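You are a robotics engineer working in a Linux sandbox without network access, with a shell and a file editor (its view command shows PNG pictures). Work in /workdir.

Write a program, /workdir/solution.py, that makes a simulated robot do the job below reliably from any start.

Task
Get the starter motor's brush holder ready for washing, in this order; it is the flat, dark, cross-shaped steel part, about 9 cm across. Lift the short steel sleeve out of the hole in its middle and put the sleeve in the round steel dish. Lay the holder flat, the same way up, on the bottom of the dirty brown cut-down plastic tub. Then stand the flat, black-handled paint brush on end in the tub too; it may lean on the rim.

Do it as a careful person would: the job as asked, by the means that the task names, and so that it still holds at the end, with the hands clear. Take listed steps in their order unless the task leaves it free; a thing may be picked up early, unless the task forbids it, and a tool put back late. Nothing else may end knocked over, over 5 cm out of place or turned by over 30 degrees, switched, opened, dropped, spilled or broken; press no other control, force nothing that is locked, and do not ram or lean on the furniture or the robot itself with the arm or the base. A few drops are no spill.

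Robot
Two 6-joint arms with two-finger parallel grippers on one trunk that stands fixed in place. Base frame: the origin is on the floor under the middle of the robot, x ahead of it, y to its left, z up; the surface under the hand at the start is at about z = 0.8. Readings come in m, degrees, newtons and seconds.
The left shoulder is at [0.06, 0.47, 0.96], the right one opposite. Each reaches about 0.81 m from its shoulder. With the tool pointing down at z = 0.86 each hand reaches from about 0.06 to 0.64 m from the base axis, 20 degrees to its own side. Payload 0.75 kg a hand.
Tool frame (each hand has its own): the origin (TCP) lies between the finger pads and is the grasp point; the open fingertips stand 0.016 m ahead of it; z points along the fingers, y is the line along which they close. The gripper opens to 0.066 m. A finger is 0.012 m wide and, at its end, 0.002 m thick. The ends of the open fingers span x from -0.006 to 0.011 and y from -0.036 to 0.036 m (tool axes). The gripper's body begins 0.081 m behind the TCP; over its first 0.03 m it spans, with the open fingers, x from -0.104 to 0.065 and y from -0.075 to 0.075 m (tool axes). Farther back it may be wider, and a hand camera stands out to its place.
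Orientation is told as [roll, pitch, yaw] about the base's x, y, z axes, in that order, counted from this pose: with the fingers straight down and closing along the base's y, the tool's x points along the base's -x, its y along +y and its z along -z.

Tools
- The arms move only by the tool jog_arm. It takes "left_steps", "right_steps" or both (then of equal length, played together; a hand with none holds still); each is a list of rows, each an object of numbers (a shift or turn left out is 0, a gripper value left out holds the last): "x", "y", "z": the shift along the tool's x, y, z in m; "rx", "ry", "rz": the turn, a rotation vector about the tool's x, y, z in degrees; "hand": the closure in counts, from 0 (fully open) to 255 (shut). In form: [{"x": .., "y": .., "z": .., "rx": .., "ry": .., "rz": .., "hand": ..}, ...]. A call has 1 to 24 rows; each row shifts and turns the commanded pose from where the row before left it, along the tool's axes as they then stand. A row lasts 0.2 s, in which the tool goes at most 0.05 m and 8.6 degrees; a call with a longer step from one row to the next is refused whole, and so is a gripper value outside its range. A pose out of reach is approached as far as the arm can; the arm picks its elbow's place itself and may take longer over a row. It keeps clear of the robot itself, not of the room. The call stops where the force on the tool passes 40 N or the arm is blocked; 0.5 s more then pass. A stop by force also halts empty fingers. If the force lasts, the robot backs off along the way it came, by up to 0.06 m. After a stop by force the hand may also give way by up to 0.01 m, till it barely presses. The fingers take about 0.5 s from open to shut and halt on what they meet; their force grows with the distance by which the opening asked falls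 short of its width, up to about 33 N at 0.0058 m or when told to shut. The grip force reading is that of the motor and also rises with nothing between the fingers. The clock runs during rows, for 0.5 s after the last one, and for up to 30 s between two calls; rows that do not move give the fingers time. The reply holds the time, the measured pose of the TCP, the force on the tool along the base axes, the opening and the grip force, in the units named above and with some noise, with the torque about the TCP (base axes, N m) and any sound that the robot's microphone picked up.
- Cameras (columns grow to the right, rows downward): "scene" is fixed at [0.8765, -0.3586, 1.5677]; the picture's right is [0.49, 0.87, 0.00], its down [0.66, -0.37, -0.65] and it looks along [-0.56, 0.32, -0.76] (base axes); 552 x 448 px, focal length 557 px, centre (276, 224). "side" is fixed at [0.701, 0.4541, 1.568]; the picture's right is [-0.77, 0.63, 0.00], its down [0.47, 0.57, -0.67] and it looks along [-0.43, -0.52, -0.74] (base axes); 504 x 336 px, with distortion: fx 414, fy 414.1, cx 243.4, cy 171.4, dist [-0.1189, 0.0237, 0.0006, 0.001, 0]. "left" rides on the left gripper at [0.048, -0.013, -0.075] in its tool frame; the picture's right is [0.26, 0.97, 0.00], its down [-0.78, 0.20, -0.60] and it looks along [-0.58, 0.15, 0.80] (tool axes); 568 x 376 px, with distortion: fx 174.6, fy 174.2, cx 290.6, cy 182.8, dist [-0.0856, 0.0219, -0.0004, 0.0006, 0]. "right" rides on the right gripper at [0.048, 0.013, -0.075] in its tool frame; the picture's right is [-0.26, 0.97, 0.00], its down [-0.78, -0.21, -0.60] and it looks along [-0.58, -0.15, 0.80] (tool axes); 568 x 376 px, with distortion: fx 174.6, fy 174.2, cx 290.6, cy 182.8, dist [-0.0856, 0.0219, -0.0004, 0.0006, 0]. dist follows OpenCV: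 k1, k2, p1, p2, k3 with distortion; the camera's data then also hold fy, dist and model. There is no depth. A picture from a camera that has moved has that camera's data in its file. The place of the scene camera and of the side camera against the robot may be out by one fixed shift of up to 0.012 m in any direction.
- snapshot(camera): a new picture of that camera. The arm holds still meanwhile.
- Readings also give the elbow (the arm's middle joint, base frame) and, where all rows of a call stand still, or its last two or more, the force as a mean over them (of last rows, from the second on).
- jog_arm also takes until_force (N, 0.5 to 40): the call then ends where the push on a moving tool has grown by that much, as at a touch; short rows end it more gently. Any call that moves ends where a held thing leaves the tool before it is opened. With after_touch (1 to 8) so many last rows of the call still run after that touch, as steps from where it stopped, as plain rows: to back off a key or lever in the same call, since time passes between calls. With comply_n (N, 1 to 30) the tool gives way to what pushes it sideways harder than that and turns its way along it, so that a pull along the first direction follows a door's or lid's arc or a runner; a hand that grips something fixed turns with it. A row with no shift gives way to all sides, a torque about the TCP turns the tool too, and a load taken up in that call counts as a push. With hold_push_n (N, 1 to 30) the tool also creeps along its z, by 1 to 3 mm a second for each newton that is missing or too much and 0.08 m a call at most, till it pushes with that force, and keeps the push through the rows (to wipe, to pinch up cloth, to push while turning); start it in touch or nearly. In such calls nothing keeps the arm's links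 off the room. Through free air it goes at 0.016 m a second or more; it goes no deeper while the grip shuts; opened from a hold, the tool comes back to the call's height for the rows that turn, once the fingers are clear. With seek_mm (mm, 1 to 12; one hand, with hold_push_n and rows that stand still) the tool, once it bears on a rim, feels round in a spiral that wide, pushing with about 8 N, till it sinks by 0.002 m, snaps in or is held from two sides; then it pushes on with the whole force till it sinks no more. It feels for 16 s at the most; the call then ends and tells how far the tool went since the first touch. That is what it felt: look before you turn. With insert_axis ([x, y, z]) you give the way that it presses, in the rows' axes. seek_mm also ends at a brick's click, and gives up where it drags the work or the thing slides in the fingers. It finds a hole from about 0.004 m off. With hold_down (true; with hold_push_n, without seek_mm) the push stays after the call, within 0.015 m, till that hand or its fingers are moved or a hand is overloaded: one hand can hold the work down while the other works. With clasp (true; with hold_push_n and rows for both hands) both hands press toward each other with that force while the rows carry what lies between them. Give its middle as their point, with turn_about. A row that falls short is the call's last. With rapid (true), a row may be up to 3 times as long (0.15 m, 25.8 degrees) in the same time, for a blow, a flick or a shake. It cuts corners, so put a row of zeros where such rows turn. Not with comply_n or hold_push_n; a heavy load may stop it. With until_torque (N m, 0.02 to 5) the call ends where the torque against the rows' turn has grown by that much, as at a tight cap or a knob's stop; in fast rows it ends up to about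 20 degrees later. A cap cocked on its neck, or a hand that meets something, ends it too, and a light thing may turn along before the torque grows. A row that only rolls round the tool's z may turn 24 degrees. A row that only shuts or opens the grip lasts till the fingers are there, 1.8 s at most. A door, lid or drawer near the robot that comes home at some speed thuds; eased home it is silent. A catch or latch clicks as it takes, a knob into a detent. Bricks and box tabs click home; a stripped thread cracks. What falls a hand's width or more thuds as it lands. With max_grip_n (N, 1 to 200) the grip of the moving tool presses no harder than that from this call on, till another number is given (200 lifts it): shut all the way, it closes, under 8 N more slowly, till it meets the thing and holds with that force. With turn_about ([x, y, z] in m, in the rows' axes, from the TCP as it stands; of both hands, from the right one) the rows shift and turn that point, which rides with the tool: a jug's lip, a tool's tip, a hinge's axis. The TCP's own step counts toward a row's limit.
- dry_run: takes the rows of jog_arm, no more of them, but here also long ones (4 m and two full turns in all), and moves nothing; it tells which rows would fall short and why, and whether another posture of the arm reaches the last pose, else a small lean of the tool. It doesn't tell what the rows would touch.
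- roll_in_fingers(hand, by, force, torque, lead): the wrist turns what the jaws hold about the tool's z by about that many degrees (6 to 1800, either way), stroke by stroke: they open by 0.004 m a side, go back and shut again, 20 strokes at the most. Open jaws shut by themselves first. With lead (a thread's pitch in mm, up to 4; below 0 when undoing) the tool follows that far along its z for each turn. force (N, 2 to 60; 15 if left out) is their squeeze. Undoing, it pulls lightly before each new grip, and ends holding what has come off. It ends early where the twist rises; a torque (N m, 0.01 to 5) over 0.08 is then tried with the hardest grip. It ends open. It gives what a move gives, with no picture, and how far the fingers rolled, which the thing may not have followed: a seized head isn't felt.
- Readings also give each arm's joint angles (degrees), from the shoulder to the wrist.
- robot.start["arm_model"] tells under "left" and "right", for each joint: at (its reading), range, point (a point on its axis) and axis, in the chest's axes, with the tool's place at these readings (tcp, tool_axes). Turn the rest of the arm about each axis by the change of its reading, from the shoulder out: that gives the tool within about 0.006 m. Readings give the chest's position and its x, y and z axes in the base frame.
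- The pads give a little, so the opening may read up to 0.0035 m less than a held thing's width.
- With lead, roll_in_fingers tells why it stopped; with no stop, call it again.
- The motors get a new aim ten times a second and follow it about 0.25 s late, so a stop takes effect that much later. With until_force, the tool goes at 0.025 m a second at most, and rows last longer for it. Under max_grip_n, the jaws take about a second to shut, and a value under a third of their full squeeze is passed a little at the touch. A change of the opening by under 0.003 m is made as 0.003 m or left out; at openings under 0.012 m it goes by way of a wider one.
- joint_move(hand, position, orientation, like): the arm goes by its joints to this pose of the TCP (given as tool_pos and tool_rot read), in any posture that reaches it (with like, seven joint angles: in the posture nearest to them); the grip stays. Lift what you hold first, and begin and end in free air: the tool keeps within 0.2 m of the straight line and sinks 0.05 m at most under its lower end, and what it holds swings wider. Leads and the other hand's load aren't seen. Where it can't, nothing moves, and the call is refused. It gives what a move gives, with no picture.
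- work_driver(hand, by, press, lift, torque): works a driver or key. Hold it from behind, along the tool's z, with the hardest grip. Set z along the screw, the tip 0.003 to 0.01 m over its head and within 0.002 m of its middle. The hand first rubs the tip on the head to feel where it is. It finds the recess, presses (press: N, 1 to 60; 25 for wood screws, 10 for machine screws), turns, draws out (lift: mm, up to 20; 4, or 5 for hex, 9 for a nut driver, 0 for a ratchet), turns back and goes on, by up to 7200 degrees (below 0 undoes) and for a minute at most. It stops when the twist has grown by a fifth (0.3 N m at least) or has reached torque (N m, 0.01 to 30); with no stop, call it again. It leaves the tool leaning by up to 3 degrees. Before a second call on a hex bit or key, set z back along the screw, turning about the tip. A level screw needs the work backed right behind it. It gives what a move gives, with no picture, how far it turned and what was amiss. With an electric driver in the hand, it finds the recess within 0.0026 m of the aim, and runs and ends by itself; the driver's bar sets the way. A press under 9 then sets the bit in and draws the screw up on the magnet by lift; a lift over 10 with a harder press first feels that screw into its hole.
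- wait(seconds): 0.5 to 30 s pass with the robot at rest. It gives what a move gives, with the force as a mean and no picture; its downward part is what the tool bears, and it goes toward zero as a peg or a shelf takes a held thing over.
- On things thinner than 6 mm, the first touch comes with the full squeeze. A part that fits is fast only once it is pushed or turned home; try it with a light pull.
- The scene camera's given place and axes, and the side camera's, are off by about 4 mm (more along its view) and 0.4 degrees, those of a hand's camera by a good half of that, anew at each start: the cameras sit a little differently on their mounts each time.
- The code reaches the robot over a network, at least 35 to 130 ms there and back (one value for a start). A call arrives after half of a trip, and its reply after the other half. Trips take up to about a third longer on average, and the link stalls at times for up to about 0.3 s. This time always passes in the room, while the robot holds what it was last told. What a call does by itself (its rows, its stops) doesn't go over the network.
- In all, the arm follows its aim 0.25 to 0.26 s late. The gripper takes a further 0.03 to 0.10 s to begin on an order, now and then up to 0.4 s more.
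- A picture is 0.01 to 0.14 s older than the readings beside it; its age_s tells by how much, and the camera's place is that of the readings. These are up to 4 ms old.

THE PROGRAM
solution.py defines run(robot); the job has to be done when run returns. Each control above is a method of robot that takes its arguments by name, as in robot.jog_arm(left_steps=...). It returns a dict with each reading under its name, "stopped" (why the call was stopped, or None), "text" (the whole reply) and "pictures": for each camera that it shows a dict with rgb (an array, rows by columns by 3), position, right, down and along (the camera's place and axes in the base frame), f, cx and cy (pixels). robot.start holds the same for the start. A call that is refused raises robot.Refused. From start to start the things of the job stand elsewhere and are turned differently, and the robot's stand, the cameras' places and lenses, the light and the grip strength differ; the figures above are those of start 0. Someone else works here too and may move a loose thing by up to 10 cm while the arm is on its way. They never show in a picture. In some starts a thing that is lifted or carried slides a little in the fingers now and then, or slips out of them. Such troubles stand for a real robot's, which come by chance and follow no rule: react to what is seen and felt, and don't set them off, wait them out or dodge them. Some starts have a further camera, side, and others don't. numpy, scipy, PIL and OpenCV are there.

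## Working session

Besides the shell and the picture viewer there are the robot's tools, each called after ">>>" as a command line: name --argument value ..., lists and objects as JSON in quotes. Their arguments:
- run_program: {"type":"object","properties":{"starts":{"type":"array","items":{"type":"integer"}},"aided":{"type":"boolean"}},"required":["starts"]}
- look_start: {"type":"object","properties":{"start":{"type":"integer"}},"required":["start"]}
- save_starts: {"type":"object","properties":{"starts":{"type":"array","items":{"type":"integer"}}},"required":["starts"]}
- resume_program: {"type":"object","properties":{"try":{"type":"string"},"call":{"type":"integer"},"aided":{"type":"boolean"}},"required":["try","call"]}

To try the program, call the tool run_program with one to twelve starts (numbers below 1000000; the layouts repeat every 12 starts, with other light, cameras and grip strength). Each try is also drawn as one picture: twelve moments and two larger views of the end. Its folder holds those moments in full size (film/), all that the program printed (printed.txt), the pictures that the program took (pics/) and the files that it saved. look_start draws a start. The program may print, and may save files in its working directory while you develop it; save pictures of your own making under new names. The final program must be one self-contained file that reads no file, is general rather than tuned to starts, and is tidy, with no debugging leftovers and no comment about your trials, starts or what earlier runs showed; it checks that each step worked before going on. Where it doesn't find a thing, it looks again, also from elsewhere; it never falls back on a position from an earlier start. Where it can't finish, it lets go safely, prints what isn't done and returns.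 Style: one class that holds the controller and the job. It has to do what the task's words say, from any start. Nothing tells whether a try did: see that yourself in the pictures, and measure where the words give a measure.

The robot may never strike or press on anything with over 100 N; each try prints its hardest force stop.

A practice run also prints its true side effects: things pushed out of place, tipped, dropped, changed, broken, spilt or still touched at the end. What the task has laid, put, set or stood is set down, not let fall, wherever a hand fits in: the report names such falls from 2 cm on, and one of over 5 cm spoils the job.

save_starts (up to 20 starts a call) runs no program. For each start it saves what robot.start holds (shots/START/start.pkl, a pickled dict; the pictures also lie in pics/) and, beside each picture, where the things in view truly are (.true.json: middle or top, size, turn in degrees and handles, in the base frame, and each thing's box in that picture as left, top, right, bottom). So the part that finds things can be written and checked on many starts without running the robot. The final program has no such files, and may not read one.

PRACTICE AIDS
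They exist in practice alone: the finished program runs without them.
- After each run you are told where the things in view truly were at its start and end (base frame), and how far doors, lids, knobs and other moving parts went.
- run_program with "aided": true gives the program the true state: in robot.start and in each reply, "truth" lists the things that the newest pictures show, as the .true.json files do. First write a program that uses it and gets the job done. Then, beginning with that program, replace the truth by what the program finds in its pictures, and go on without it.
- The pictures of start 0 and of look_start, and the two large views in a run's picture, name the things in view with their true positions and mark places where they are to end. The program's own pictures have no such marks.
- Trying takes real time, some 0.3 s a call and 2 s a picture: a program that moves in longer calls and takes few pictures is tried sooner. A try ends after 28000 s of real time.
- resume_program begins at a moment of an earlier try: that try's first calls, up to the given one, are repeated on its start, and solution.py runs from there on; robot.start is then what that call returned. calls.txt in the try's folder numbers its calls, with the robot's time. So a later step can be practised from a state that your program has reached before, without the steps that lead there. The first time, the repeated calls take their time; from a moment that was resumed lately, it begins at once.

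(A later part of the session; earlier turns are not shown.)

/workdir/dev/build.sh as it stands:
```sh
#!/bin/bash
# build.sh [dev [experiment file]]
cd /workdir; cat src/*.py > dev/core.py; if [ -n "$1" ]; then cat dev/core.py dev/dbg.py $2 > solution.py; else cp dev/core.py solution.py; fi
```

```bash
cd /workdir && cat src/50_find.py dev/dbg.py dev/e9.py dev/fb.sh dev/sm.sh dev/lg.sh dev/rv.py
```

```text
    # ---------------------------------------------------------------- finding things

    def find(self, view, name, plane, reach, yaws, cell, heights=(0,), keep=1, cover=0.7):
        """Fits of a shape around a pose, best first; their quality runs from 0 to 2."""
        area = reach if np.ndim(reach) else (-reach, reach, -reach, reach)
        tilt = 0.3 if view.hand is None or name == "brush" else 3      # the brush's outline hides its tilt
        sigma = [0.02, 0.02, 0.004 if view.hand is None else 0.008, tilt, tilt, 10]
        edges, fits = self.shapes[name], []
        for height in heights:
            for score, start in self.search(view, edges, plane @ shift(z=height), area, yaws, cell, keep, cover):
                twists = (0, -4, 4) if name == "brush" else (0,)
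                pose, share = max((self.refine(view, edges, start @ turn("z", twist), sigma, cover=cover)
                                   for twist in twists), key=lambda fit: fit[1])
                fits.append(SimpleNamespace(pose=pose, score=score, share=share, quality=score + share))
        return sorted(fits, key=lambda fit: -fit.quality)

    def outside_cups(self, name, fits):
        others = [(place, cup) for place, cup in self.cups() if place is not self.places.get(name)]
        return [fit for fit in fits if all(apart(fit.pose, place) > cup.radius for place, cup in others)]

    def glances(self, point, elevation, span, count):
        """Hand cameras' views of a point, each from another side."""
        taken = []
        for arm, azimuth, pose in self.lookouts(point, elevation, span):
            if len(taken) < count and all(abs(wrap(azimuth - other)) > 50 for other in taken):
                taken.append(azimuth)
                self.bring(arm, pose, opening=OPEN)
                yield self.look(arm.name)

    def accept(self, name, fits, least):
        """Take the best fit for a thing's place if it is good enough, else count the thing as lost."""
        best = max(fits, key=lambda fit: fit.quality, default=None)
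        if not best or best.quality < least:
            self.lost.add(name)
            return False
        self.places[name] = best.pose
        self.lost.discard(name)
        return True

    def survey(self, views, name):
        """Look for a thing all over the bench in these views, and tell if it was found."""
        fits = [fit for view in views for fit in self.find(view, name, shift(z=TABLE), BENCH, YAWS[name], 0.002, keep=4)]
        if not self.accept(name, self.outside_cups(name, fits), SURE):
            return False
        self.places[name] = level(self.places[name])
        self.bench.append(self.places[name][:2, 3])
        return True

    def locate(self, name):
        """Find a thing if it is lost: near its last place, in all cameras, then from all over the bench."""
        def seen_around(point, count):
            return any(self.survey([view], name) for view in self.glances((*point, TABLE), 70, 0.26, count))

        if name not in self.lost or name in self.places and seen_around(self.places[name][:2, 3], 1):
            return
        for arm in self.arms.values():
            self.park(arm)
        if self.survey([self.look(camera) for camera in self.cameras], name):
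            return
        if not any(seen_around((np.mean(BENCH[:2]), y), 2) for y in np.linspace(*BENCH[2:], 6)[1:-1]):
            raise Setback(f"the {name} was not found")

    def sight(self, view, name):
        """Measure a thing's pose with a hand's camera, and tell if it was anywhere near its last place."""
        guess = self.places[name]
        if self.load:
            self.hide(view, apply(view.hand @ self.load.pose, OUTLINES[self.load.name]))
        yaws = [0] if len(YAWS[name]) == 1 else range(-12, 13, 3)
        heights = (-0.016, -0.008, 0, 0.008, 0.016) if name == "tub" else (-0.006, 0, 0.006)
        cover = np.clip(0.9 * self.shown(view, apply(guess, self.shapes[name][:, :3])).mean(), 0.3, 0.7)
        fits = self.find(view, name, guess, 0.03, yaws, 0.0012, heights, cover=cover)
        if not fits or fits[0].quality < SURE:
            fits += self.outside_cups(name, self.find(view, name, guess, 0.14, YAWS[name], 0.0018, keep=3))
        return self.accept(name, fits, LIKELY)

    def track(self, arm, name):
        """Look at a thing that a hand closes in on; it is a setback if it has gone or moved far."""
        guess = self.places[name]
        if not self.sight(self.look(arm.name), name):
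            raise Setback(f"the {name} is not where it was")
        step = between(guess, self.places[name])
        if np.hypot(*step[:2]) > 0.04 or abs(step[5]) > 20:
            raise Setback(f"the {name} has been moved")

    def hide_wall(self, view, place, cup):
        """Mask what a cup's near wall hides."""
        rim, foot = (apply(place, ring(cup.radius, z, 32)[:, :3]) for z in (cup.height, 0))
        free = view.free.copy()
        self.hide(view, rim)
        mouth = free - view.free
        self.hide(view, np.vstack([rim, foot]))
        view.free |= mouth

    def find_lying(self, view, name, place, cup):
        """Fits of a thing on a cup's floor."""
        floor = place @ shift(z=cup.floor)
        return [fit for fit in self.find(view, name, floor, cup.floor_radius, YAWS[name], 0.0012, keep=3)
                if apart(fit.pose, floor) < cup.floor_radius - 0.01]

    def find_standing(self, view, name, place, cup):
        """Fits of the brush as it may lean on the tub's rim."""
        edges, starts = self.shapes[name], []
        for azimuth, lean, face in grid(range(0, 360, 15), (8, 15, 26, 40, 52), (0, 180)):
            out = RIM_LIMIT - BRUSH.thickness / 2 - (cup.height - cup.floor) * np.tan(np.radians(lean))
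            pose = place @ turn("z", azimuth) @ standing(out, 0, lean, face)
            eye = apply(np.linalg.inv(pose), view.pose[:3, 3])
            if eye[2] > 0.45 * np.linalg.norm(eye):
                starts += self.search(view, edges, pose, (-0.005, 0.005, -0.014, 0.014), range(-12, 13, 3), 0.0015, 1, 0.6)
        fits = [self.refine(view, edges, start, [0.002, 0.006, 0.002, 5, 4, 5], cover=0.6)
                for _, start in sorted(starts, key=lambda start: -start[0])[:12]]
        return [SimpleNamespace(pose=pose, quality=score + share) for pose, share in fits
                for score, _ in self.search(view, edges, pose, (-0.001, 0.001) * 2, [0], 0.001, 1, 0.6)]


np.set_printoptions(precision=1,suppress=True,linewidth=200)
import time as _time,pickle as _pickle
NM={'holder':'brush holder','tub':'cut-down tub','dish':'steel parts dish','brush':'paint brush','sleeve':'keeper sleeve'}
def fmt(p): return f"{(p[:3,3]*1e3).round(1)} yaw {bearing(p[:2,0]):.1f} slope {slope(p):.1f}"
def log(*a):
    with open('log.txt','a') as f: print(*a,file=f)
class Spy:
    def __init__(s,r): s.r=r;s.start=r.start;s.Refused=r.Refused;s.n=0;s.TR={};s.t=0;s.see(r.start)
    def see(s,rep):
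        s.t=rep.get('time',s.t)
        for t in rep.get('truth',[]):
            k={v:k for k,v in NM.items()}.get(t['name'])
            if not k: continue
            o=s.TR.get(k)
            if o is None or np.abs(np.subtract(o['centre'],t['centre'])).max()>.0015 or abs(o['tilt']-t['tilt'])>1 or abs(wrap(o['yaw']-t['yaw']))>3:
                s.TR[k]=t;log(f"         TRUE {k} {t['centre']} yaw {t['yaw']} tilt {t['tilt']} z {t.get('foot_top_z')}")
    def __getattr__(s,n):
        def call(**k):
            rep=getattr(s.r,n)(**k);s.n+=1;s.see(rep);return rep
        return call
class Dev(WashJob):
    VIEWS=[]
    def rep(s,arm,goal,tag):
        h=s.hand(arm);r=s.reading
        log(f"{s.robot.n:3d} {tag:8s} {arm.name[0]} t{r['time']:.0f} at {(h[:3,3]*1e3).round(0)} err {(h[:3,3]-goal[:3,3])*1e3} {between(goal,h)[3:]} q {s.joints(arm).round(0)} F {r[arm.name+'_contact_force']} w {s.width(arm)} {r['stopped'] or ''}")
    def straight(s,arm,goal,*a,**k):
        try: super().straight(arm,goal,*a,**k)
        finally: s.rep(arm,goal,'straight')
    def swing(s,arm,goal,*a,**k):
        try: super().swing(arm,goal,*a,**k)
        finally: s.rep(arm,goal,'swing')
    def fingers(s,arm,opening,*a,**k):
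        h=s.hand(arm)
        try: super().fingers(arm,opening,*a,**k)
        finally: s.rep(arm,h,f'grip {opening:.3f}')
    def look(s,camera):
        v=super().look(camera);log(f"{s.robot.n:3d} look {camera}");v.call=s.robot.n;v.camera=camera
        s.VIEWS.append({k:x for k,x in vars(v).items() if k not in('image','free')}|dict(width=s.width(s.arms[camera]) if camera in SIDE else None,places=dict(s.places),load=s.load and (s.load.name,s.load.arm.name,s.load.pose),truth=dict(s.robot.TR)))
        _pickle.dump(s.VIEWS,open('views.pkl','wb'));return v
    def find(s,view,name,plane,reach,*a,**k):
        t=_time.time();F=super().find(view,name,plane,reach,*a,**k)
        log(f"      find {name} r{reach if not np.ndim(reach) else 'all'} "+(f"{F[0].score:.2f}/{F[0].share:.2f} {fmt(F[0].pose)} next {[round(f.quality,2) for f in F[1:] if apart(f.pose,F[0].pose)>.01][:2]}" if F else 'none')+f" {_time.time()-t:.1f}s");return F
    def pick(s,step,P):
        m=s.mark(step.name);c,arm,side,g=s.best_grasp(s.resting(m),P);b=s.resting(m)@turn('z',side)
        log(f"PLAN {step.name} {arm.name} side {side} tilt {180-slope(g.pose):.0f} flip {int(g.pose[0,0]>0)} pick {s.strain(arm,[b@p for p in g.stages+[g.pose]]):.2f} place {s.best_way(arm,step,g)[0]:.2f}");super().pick(step,P)
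    DR=[]
    def drive(s,arm,path,opening=None,touching=False,**k):
        b=s.joints(arm);super().drive(arm,path,opening,touching,**k)
        s.DR.append(dict(arm=arm.name,call=s.robot.n,before=b,path=np.array(path),aim=arm.aim.copy(),after=s.joints(arm),touching=touching,load=s.load and s.load.name,F=s.reading[arm.name+'_contact_force']));_pickle.dump(s.DR,open('drives.pkl','wb'))
    def find_standing(s,v,n,place,cup):
        F=super().find_standing(v,n,place,cup);f=max(F,key=lambda f:f.quality,default=None)
        if f: p=np.linalg.inv(place)@f.pose;log('   STANDING',f"lean {np.degrees(np.arccos(-p[2,0])):.1f} q {f.quality:.2f} centre {apply(p,(0,0,.0065))*1e3}")
        return F
    def is_placed(s,step,arm=None):
        r=super().is_placed(step,arm);log('   PLACED',step.name,r);return r
    def note(s,arm):
        T=s.robot.TR;M=np.linalg.inv(s.places['tub'])@s.hand(arm)@s.load.pose;foot=apply(M,(.0985,0,.0065));c=apply(M,(0,0,.0065));t=''
        if 'brush' in T: t=f"| centre err {1e3*(c-np.array(T['brush']['centre'])+[*T['tub']['centre'][:2],TABLE])} lean err {slope(M)-T['brush']['tilt']:.1f}"
        log('   NOTE foot r %.1f z %.1f az %.0f lean %.1f'%(1e3*np.hypot(*foot[:2]),1e3*foot[2]-4,bearing(foot),slope(M)-90),t)
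    def track(s,arm,name):
        super().track(arm,name)
        if s.load and s.load.name=='brush': s.note(arm)
    def carry(s,pose,pace=None,**k):
        super().carry(pose,pace,**k)
        if s.load.name=='brush' and pace==.003: s.note(s.load.arm)
    def attempt(s,step):
        log('ATTEMPT',step.name)
        try: super().attempt(step)
        except Setback as e: log('SETBACK',e);raise
    def calibrate(s,arm,p):
        sh=super().calibrate(arm,p);log('cal',arm.name,round(sh,2),between(arm.given_mount,arm.mount)*[1e3,1e3,1e3,1,1,1]);return sh
def run(robot):
    s=Dev(Spy(robot));s.work();s.look('scene')

LAY=[(.438,-.294),(.525,-.328),(.349,-.359),(.313,-.278),(.496,-.145),(.441,-.352),(.361,-.272),(.372,-.276),(.469,-.268),(.432,-.306),(.418,-.274),(.386,-.168)]
FAULTS=FAULTLIST
class Faulty(Dev):
    def __init__(s,r):
        super().__init__(r);c=r.TR['brush']['centre'];k=int(np.argmin([np.hypot(c[0]-x,c[1]-y) for x,y in LAY]));s.faults=list(FAULTS.get(k,[]));log('FAULTS',k,s.faults)
    def due(s,when):
        f=(s.load.name,when) if s.load else None
        if f in s.faults: s.faults.remove(f);log('FAULT',f);return True
    def drop(s):
        a=s.load.arm;s.send(a,[a.aim]*4,s.load.grasp.width+.008);s.send(a,[a.aim]*7,0);s.rep(a,s.hand(a),'dropped')
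    def carry(s,pose,pace=None,**k):
        a=s.load.arm
        if pace is None and s.due('lift'): s.drop()
        elif pace is None and s.due('carry'):
            h=s.hand(a);g=pose@np.linalg.inv(s.load.pose);m=h@nudge(between(h,g)*.45);s.bring(a,m);s.drop()
        elif pace==.004 and s.due('low'): s.straight(a,pose@np.linalg.inv(s.load.pose),pace,**k);s.drop()
        elif pace in(.008,.01,.012) and s.due('over'): s.drop()
        super().carry(pose,pace,**k)
    def place_brush(s,way):
        if s.due('topple'):
            R=way[-2]@np.linalg.inv(standing(0.032,-0.003,14));way=way[:-3]+[R@standing(.04,-.003,-5)]+way[-1:]
        super().place_brush(way)
    def attempt(s,step):
        if STOP and not s.faults and step.name==STOP: raise SystemExit
        super().attempt(step)
def run(robot):
    s=Faulty(Spy(robot))
    try: s.work()
    except SystemExit: pass
    s.look('scene')
#!/bin/bash
# fb.sh "{layout:[(name,when)]}" stopstep
cd /workdir; (echo "FAULTLIST=$1"; echo "STOP='$2'"; cat dev/e9.py) > /tmp/e9.py; dev/build.sh dev /tmp/e9.py
#!/bin/bash
# sm.sh run-prefix : one line per try
for d in /workdir/runs/$1_*; do echo "$(basename $d): $(grep -E "SETBACK|PLAN|STANDING" $d/log.txt | sed -E 's/ +/ /g; s/SETBACK the /!/; s/was stopped.*/stop/; s/PLAN (.)[a-z]* (.)[a-z]* side [0-9]* tilt ([-0-9]*) flip (.) pick ([0-9.]*) place ([0-9.inf]*)/\1\2\3f\4(\5,\6)/; s/ STANDING lean ([0-9]*)[0-9.]* q ([0-9.]*).*/L\1q\2/' | uniq -c | sed -E 's/^ *1 //; s/^ *([0-9]+) /\1x/' | tr '\n' ';' | cut -c1-${2:-400})"; done
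#!/bin/bash
# lg.sh run pattern count [cut]
sed -n "/$2/,\$p" /workdir/runs/$1/log.txt | sed -E 's/ +/ /g; s/ q \[[^]]*\]//; s/ next \[\]//; s/ [0-9.]+s$//' | head -$3 | cut -c1-${4:-120}
"""load the views of a run"""
import sys,pickle,glob,json;sys.path.insert(0,'/workdir/dev')
from core import *
from mont import mont
np.set_printoptions(precision=1,suppress=True,linewidth=200)
def job(s=0): return WashJob(SimpleNamespace(start=pickle.load(open(f'/workdir/shots/{s}/start.pkl','rb'))))
def views(run,j=None):
    j=j or job();V=pickle.load(open(f'/workdir/runs/{run}/views.pkl','rb'))
    F=[f for f in sorted(glob.glob(f'/workdir/runs/{run}/pics/*.png')) if not f.split('/')[-1].startswith('000')]
    out=[]
    for d,f in zip(V,F):
        assert f.endswith(d['camera']+'.png'),(f,d['camera'])
        v=SimpleNamespace(**d);v.file=f;v.bgr=cv2.imread(f);rgb=v.bgr[...,::-1].astype(np.float32);v.image=np.sqrt(rgb+4)
        v.free=np.ones(rgb.shape[:2],np.uint8)
        if v.hand is not None:
            for s in (-1, 1):
                corners = j.finger_corners(v.width, s)
                for near, far in zip(corners, corners[1:]):
                    points = np.linspace(near, far, 6).reshape(-1, 3)
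                    pixels, ahead = j.project(v, apply(v.hand, points))
                    if ahead.sum() > 2: cv2.fillConvexPoly(v.free, cv2.convexHull(pixels[ahead].round().astype(np.int32)), 0)
            v.free[-len(rgb) // 4:] = 0
        v.free[[0, -1]] = v.free[:, [0, -1]] = 0
        v.free = cv2.erode(v.free, np.ones((5, 5), np.uint8));out.append(v)
        if v.load and v.hand is not None and v.camera==v.load[1]: j.hide(v,apply(v.hand@v.load[2],OUTLINES[v.load[0]]))
    return out
def draw(j,v,items,zoom=3,pad=30,gamma=.7):
    """items: (pose, edges)"""
    im=(255*(v.bgr/255.)**gamma).astype(np.uint8);im=cv2.resize(im,None,fx=zoom,fy=zoom,interpolation=cv2.INTER_CUBIC);U=[]
    for k,(p,e) in enumerate(items):
        u,a=j.project(v,apply(p,e[:,:3]));u=u[a];U.append(u)
        for x in u: cv2.circle(im,tuple(np.round(x*zoom+(zoom-1)/2).astype(int)),1,[(0,255,0),(0,0,255),(255,255,0)][k%3],-1)
    U=np.vstack(U);lo=np.maximum(U.min(0)-pad,0).astype(int)*zoom;hi=(U.max(0)+pad).astype(int)*zoom
    return im[lo[1]:hi[1],lo[0]:hi[0]]
if __name__=='__main__':
    ims=[];L=[]
    for a in sys.argv[3:]:
        run,calls=a.split(':')
        V=views(run)
        for c in calls.split(','):
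            for v in V:
                if v.call==int(c): ims.append(v.bgr);L.append(f'{run} {c}')
    mont(ims,int(sys.argv[1]),'/tmp/m.png',float(sys.argv[2]),L)
```

```bash
cd /workdir && dev/build.sh dev && python -c "import ast;ast.parse(open('solution.py').read())" && dev/lg.sh 015_start48 "FAULT (" 90 150
```

```text
FAULT ('brush', 'topple')
 TRUE brush [0.441, -0.072, 0.991] yaw -119.0 tilt 77 z [0.893, 1.089]
 59 swing r t116 at [ 447. -64. 1032.] err [ 0.2 -0.3 -1.8] [-0.3 0.2 -0.4] F [-13.2, -10.4, -5.7] w 0.0134 
 60 look right
 find tub r0.03 0.88/1.00 [556.7 -25.5 806.8] yaw -0.5 slope 2.4 next [1.29]
 NOTE foot r 136.7 z 92.9 az -149 lean -15.6 | centre err [ 3. -3.7 0.8] lean err -2.6
 TRUE brush [0.544, -0.033, 1.0] yaw -115.0 tilt 85 z [0.902, 1.099]
 61 straight r t119 at [ 547. -31. 1047.] err [ 0.4 0.4 -0.2] [-0.1 0.1 0.1] F [-20.8, -13.4, -7.4] w 0.0134 
 TRUE brush [0.544, -0.033, 0.931] yaw -118.0 tilt 85 z [0.832, 1.03]
 62 straight r t122 at [548. -30. 978.] err [-1.8 0.6 -0.1] [-0.4 0.5 0.3] F [2.9, 2.4, 5.6] w 0.0134 
 63 look right
 find tub r0.03 0.89/0.93 [558.6 -31.8 806.4] yaw -0.5 slope 3.5 next [1.21]
 NOTE foot r 18.9 z 30.7 az -129 lean -8.5 | centre err [2.1 0.9 1.1] lean err -3.5
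 TRUE brush [0.533, -0.065, 0.922] yaw -91.0 tilt 88 z [0.823, 1.021]
 64 straight r t126 at [536. -64. 969.] err [-0.5 1. -1.6] [-0.3 0. 0.5] F [19.0, 11.9, -1.7] w 0.0134 
 NOTE foot r 46.4 z 22.4 az -113 lean -5.0 | centre err [ 2.9 -0. 2.5] lean err -3.0
 TRUE brush [0.534, -0.064, 0.903] yaw -74.0 tilt 89 z [0.804, 1.002]
 65 straight r t128 at [537. -63. 950.] err [-1.5 0.7 1.2] [-0.2 -0.3 0. ] F [2.0, 0.8, 6.2] w 0.0134 
 NOTE foot r 45.2 z 3.2 az -113 lean -4.7 | centre err [ 1.7 -0.3 2.4] lean err -3.7
 TRUE brush [0.536, -0.059, 0.902] yaw -96.0 tilt 87 z [0.803, 1.001]
 66 straight r t130 at [539. -57. 950.] err [-1.3 1.8 5.5] [-0.1 -0.6 -0.2] F [-13.0, -10.3, 4.1] w 0.0134 
 NOTE foot r 37.2 z 2.5 az -112 lean -4.4 | centre err [2.5 1.7 2.7] lean err -1.4
 TRUE brush [0.557, 0.002, 0.865] yaw -109.0 tilt 36 z [0.801, 0.928]
 68 grip 0.040 r t133 at [539. -57. 950.] err [-0.1 -0.1 0.2] [-0.1 -0. -0.1] F [9.9, 5.1, 1.2] w 0.0404 
 69 straight r t136 at [ 522. -100. 988.] err [1.4 0.8 0.8] [-0. -0.5 0. ] F [16.3, 9.5, -2.8] w 0.0404 
 70 straight r t139 at [ 493. -179. 993.] err [ 0.2 -0.6 1.2] [ 0.2 -0.2 0.6] F [12.6, 6.1, -2.0] w 0.0404 
 71 look right
 find tub r0.03 0.74/0.96 [559.3 -34.6 810.9] yaw -0.5 slope 3.2 next [1.11, 0.97]
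 STANDING lean 51.8 q 1.36 centre [ 6. 32. 64.]
 72 swing r t144 at [ 548. -158. 1000.] err [-0.9 0.7 0.9] [ 0.1 -0.4 0.3] F [-16.1, -7.7, -3.2] w 0.066 
 73 look right
 find tub r0.03 0.77/0.94 [554.1 -31. 810.1] yaw -0.5 slope 2.4
 STANDING lean 56.7 q 1.55 centre [ 5.8 33.9 63. ]
 74 swing r t149 at [ 449. -92. 1001.] err [-1.2 0.6 -1.2] [-0.5 0.1 -0.4] F [13.1, 13.5, 1.6] w 0.066 
 75 look right
 find tub r0.03 0.82/0.97 [547. -32.1 802.1] yaw -0.5 slope 0.9 next [0.8]
 STANDING lean 52.0 q 1.45 centre [ 3.9 30.6 65.1]
 76 swing r t154 at [ 281. -398. 1030.] err [0.9 1.6 0.2] [-0.6 -0.6 -0.4] F [11.9, 4.6, 3.6] w 0.066 
 77 swing l t158 at [ 497. 78. 1007.] err [-0. 3. 2.2] [-0. 0.2 -0. ] F [-14.0, 12.6, -2.9] w 0.0656 
 78 look left
 find tub r0.03 0.78/0.84 [548.3 -23.3 796.3] yaw -0.6 slope 0.6 next [0.84]
 STANDING lean 50.8 q 0.78 centre [ 6.1 31.1 61.2]
 PLACED brush False
SETBACK the brush was not seen in its place
ATTEMPT brush
 79 swing l t161 at [ 487. 84. 1006.] err [ 0.5 -0.4 0.4] [ 0. -0.1 0.1] F [19.0, -12.6, 4.0] w 0.0656 
 80 look left
 find tub r0.03 0.76/0.87 [548.1 -24.1 796. ] yaw -0.6 slope 0.4 next [0.96]
 STANDING lean 52.8 q 0.99 centre [ 7. 30.9 61.2]
 81 swing l t168 at [407. -25. 982.] err [-0.4 -1.9 1.7] [ 0. 0.5 -0.1] F [-3.8, 18.2, 1.1] w 0.0656 
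 82 look left
 find tub r0.03 0.55/0.93 [546.5 -50.5 819.8] yaw -0.6 slope 3.3 next [1.08, 0.88]
 STANDING lean 50.7 q 1.49 centre [ 6.6 31.4 65.8]
 84 swing l t177 at [ 280. 400. 1029.] err [-0.1 0.1 -0.8] [ 0.4 0.1 -0. ] F [11.8, -5.1, 4.7] w 0.0656 
 85 swing r t180 at [ 491. -135. 1001.] err [-1.5 1.7 1. ] [-0.1 0.4 0.3] F [-8.0, -4.5, 1.0] w 0.066 
 86 look right
 find tub r0.03 0.76/0.96 [552.9 -27.6 811. ] yaw -0.6 slope 3.1 next [0.89]
 STANDING lean 50.3 q 1.39 centre [ 5.7 33.5 62.5]
 PLACED brush False
PLAN brush right side 0 tilt 15 flip 0 pick 0.10 place inf
 87 swing r t187 at [ 543. -22. 1013.] err [-0.4 0.6 -0.3] [-0.2 0.3 0.6] F [-13.3, -10.3, -0.6] w 0.0398 
 88 look right
 find brush r0.03 0.58/0.88 [563.9 9.1 862.4] yaw -104.7 slope 41.6
 89 straight r t190 at [562. 15. 946.] err [-1.5 0.8 -1. ] [ 0.2 -0.3 0.6] F [-18.4, -13.7, 0.9] w 0.0398 
 90 look right
 find brush r0.03 0.58/0.87 [562.7 6.4 865.1] yaw -105.5 slope 41.6
 91 straight r t192 at [565. 19. 911.] err [-0.2 -0.2 -0.4] [-0. -0.1 0. ] F [1.8, 1.0, 4.4] w 0.0398 
 92 look right
 find brush r0.03 0.60/0.87 [562.1 5.9 866.6] yaw -105.6 slope 41.4
 93 straight r t195 at [569. 31. 896.] err [ 0.2 -0.4 -1.2] [ 0. -0.3 0.4] F [-19.7, -14.3, 3.0] w 0.0398 
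 95 grip 0.000 r t199 at [570. 32. 899.] err [0.5 1.2 2.9] [-0.1 0.2 -0.3] F [4.4, 2.7, 0.0] w 0.0132 
 TRUE holder [0.556, -0.021, 0.81] yaw -63.0 tilt 0 z [0.804, 0.817]
 TRUE brush [0.549, -0.009, 0.88] yaw -110.0 tilt 46 z [0.804, 0.955]
 TRUE tub [0.547, -0.031, 0.837] yaw -89.0 tilt 0 z [0.8, 0.874]
 96 straight r t202 at [561. 15. 917.] err [-1.7 2.9 -3.1] [ 0.1 -0.2 -0. ] F [22.3, 15.1, -6.5] w 0.0132 
 TRUE brush [0.551, -0.008, 0.951] yaw -110.0 tilt 47 z [0.875, 1.027]
 97 straight r t204 at [562. 15. 989.] err [ 1. 0.3 -4.5] [ 0.1 -0.4 0.3] F [6.1, 3.8, -7.3] w 0.0132 
 TRUE holder [0.546, -0.051, 0.81] yaw -60.0 tilt 0 z [0.804, 0.817]
 TRUE brush [0.539, 0.008, 0.883] yaw -94.0 tilt 43 z [0.811, 0.955]
 TRUE tub [0.538, -0.044, 0.837] yaw -90.0 tilt 0 z [0.8, 0.874]
 98 swing r t207 at [487. -28. 924.] err [87.2 87.5 58. ] [-17.8 18.4 20.5] F [4.4, 2.7, 0.6] w 0.0 stopped in row 7 (right hand): the held thing left
SETBACK the right arm was stopped: stopped in row 7 (right hand): the held thing left the tool; the commanded pose is now the measured one
ATTEMPT brush
SETBACK the brush slipped out of the fingers
ATTEMPT brush
 99 swing r t211 at [ 539. -158. 995.] err [-1.4 2. 3.4] [0.3 0.3 0.3] F [18.1, 6.0, -1.9] w 0.066 
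100 look right
 find tub r0.03 0.77/0.84 [547.1 -45.1 809.2] yaw -0.6 slope 2.8
 STANDING lean 23.7 q 1.35 centre [-1.7 52.3 85.8]
 PLACED brush True
```

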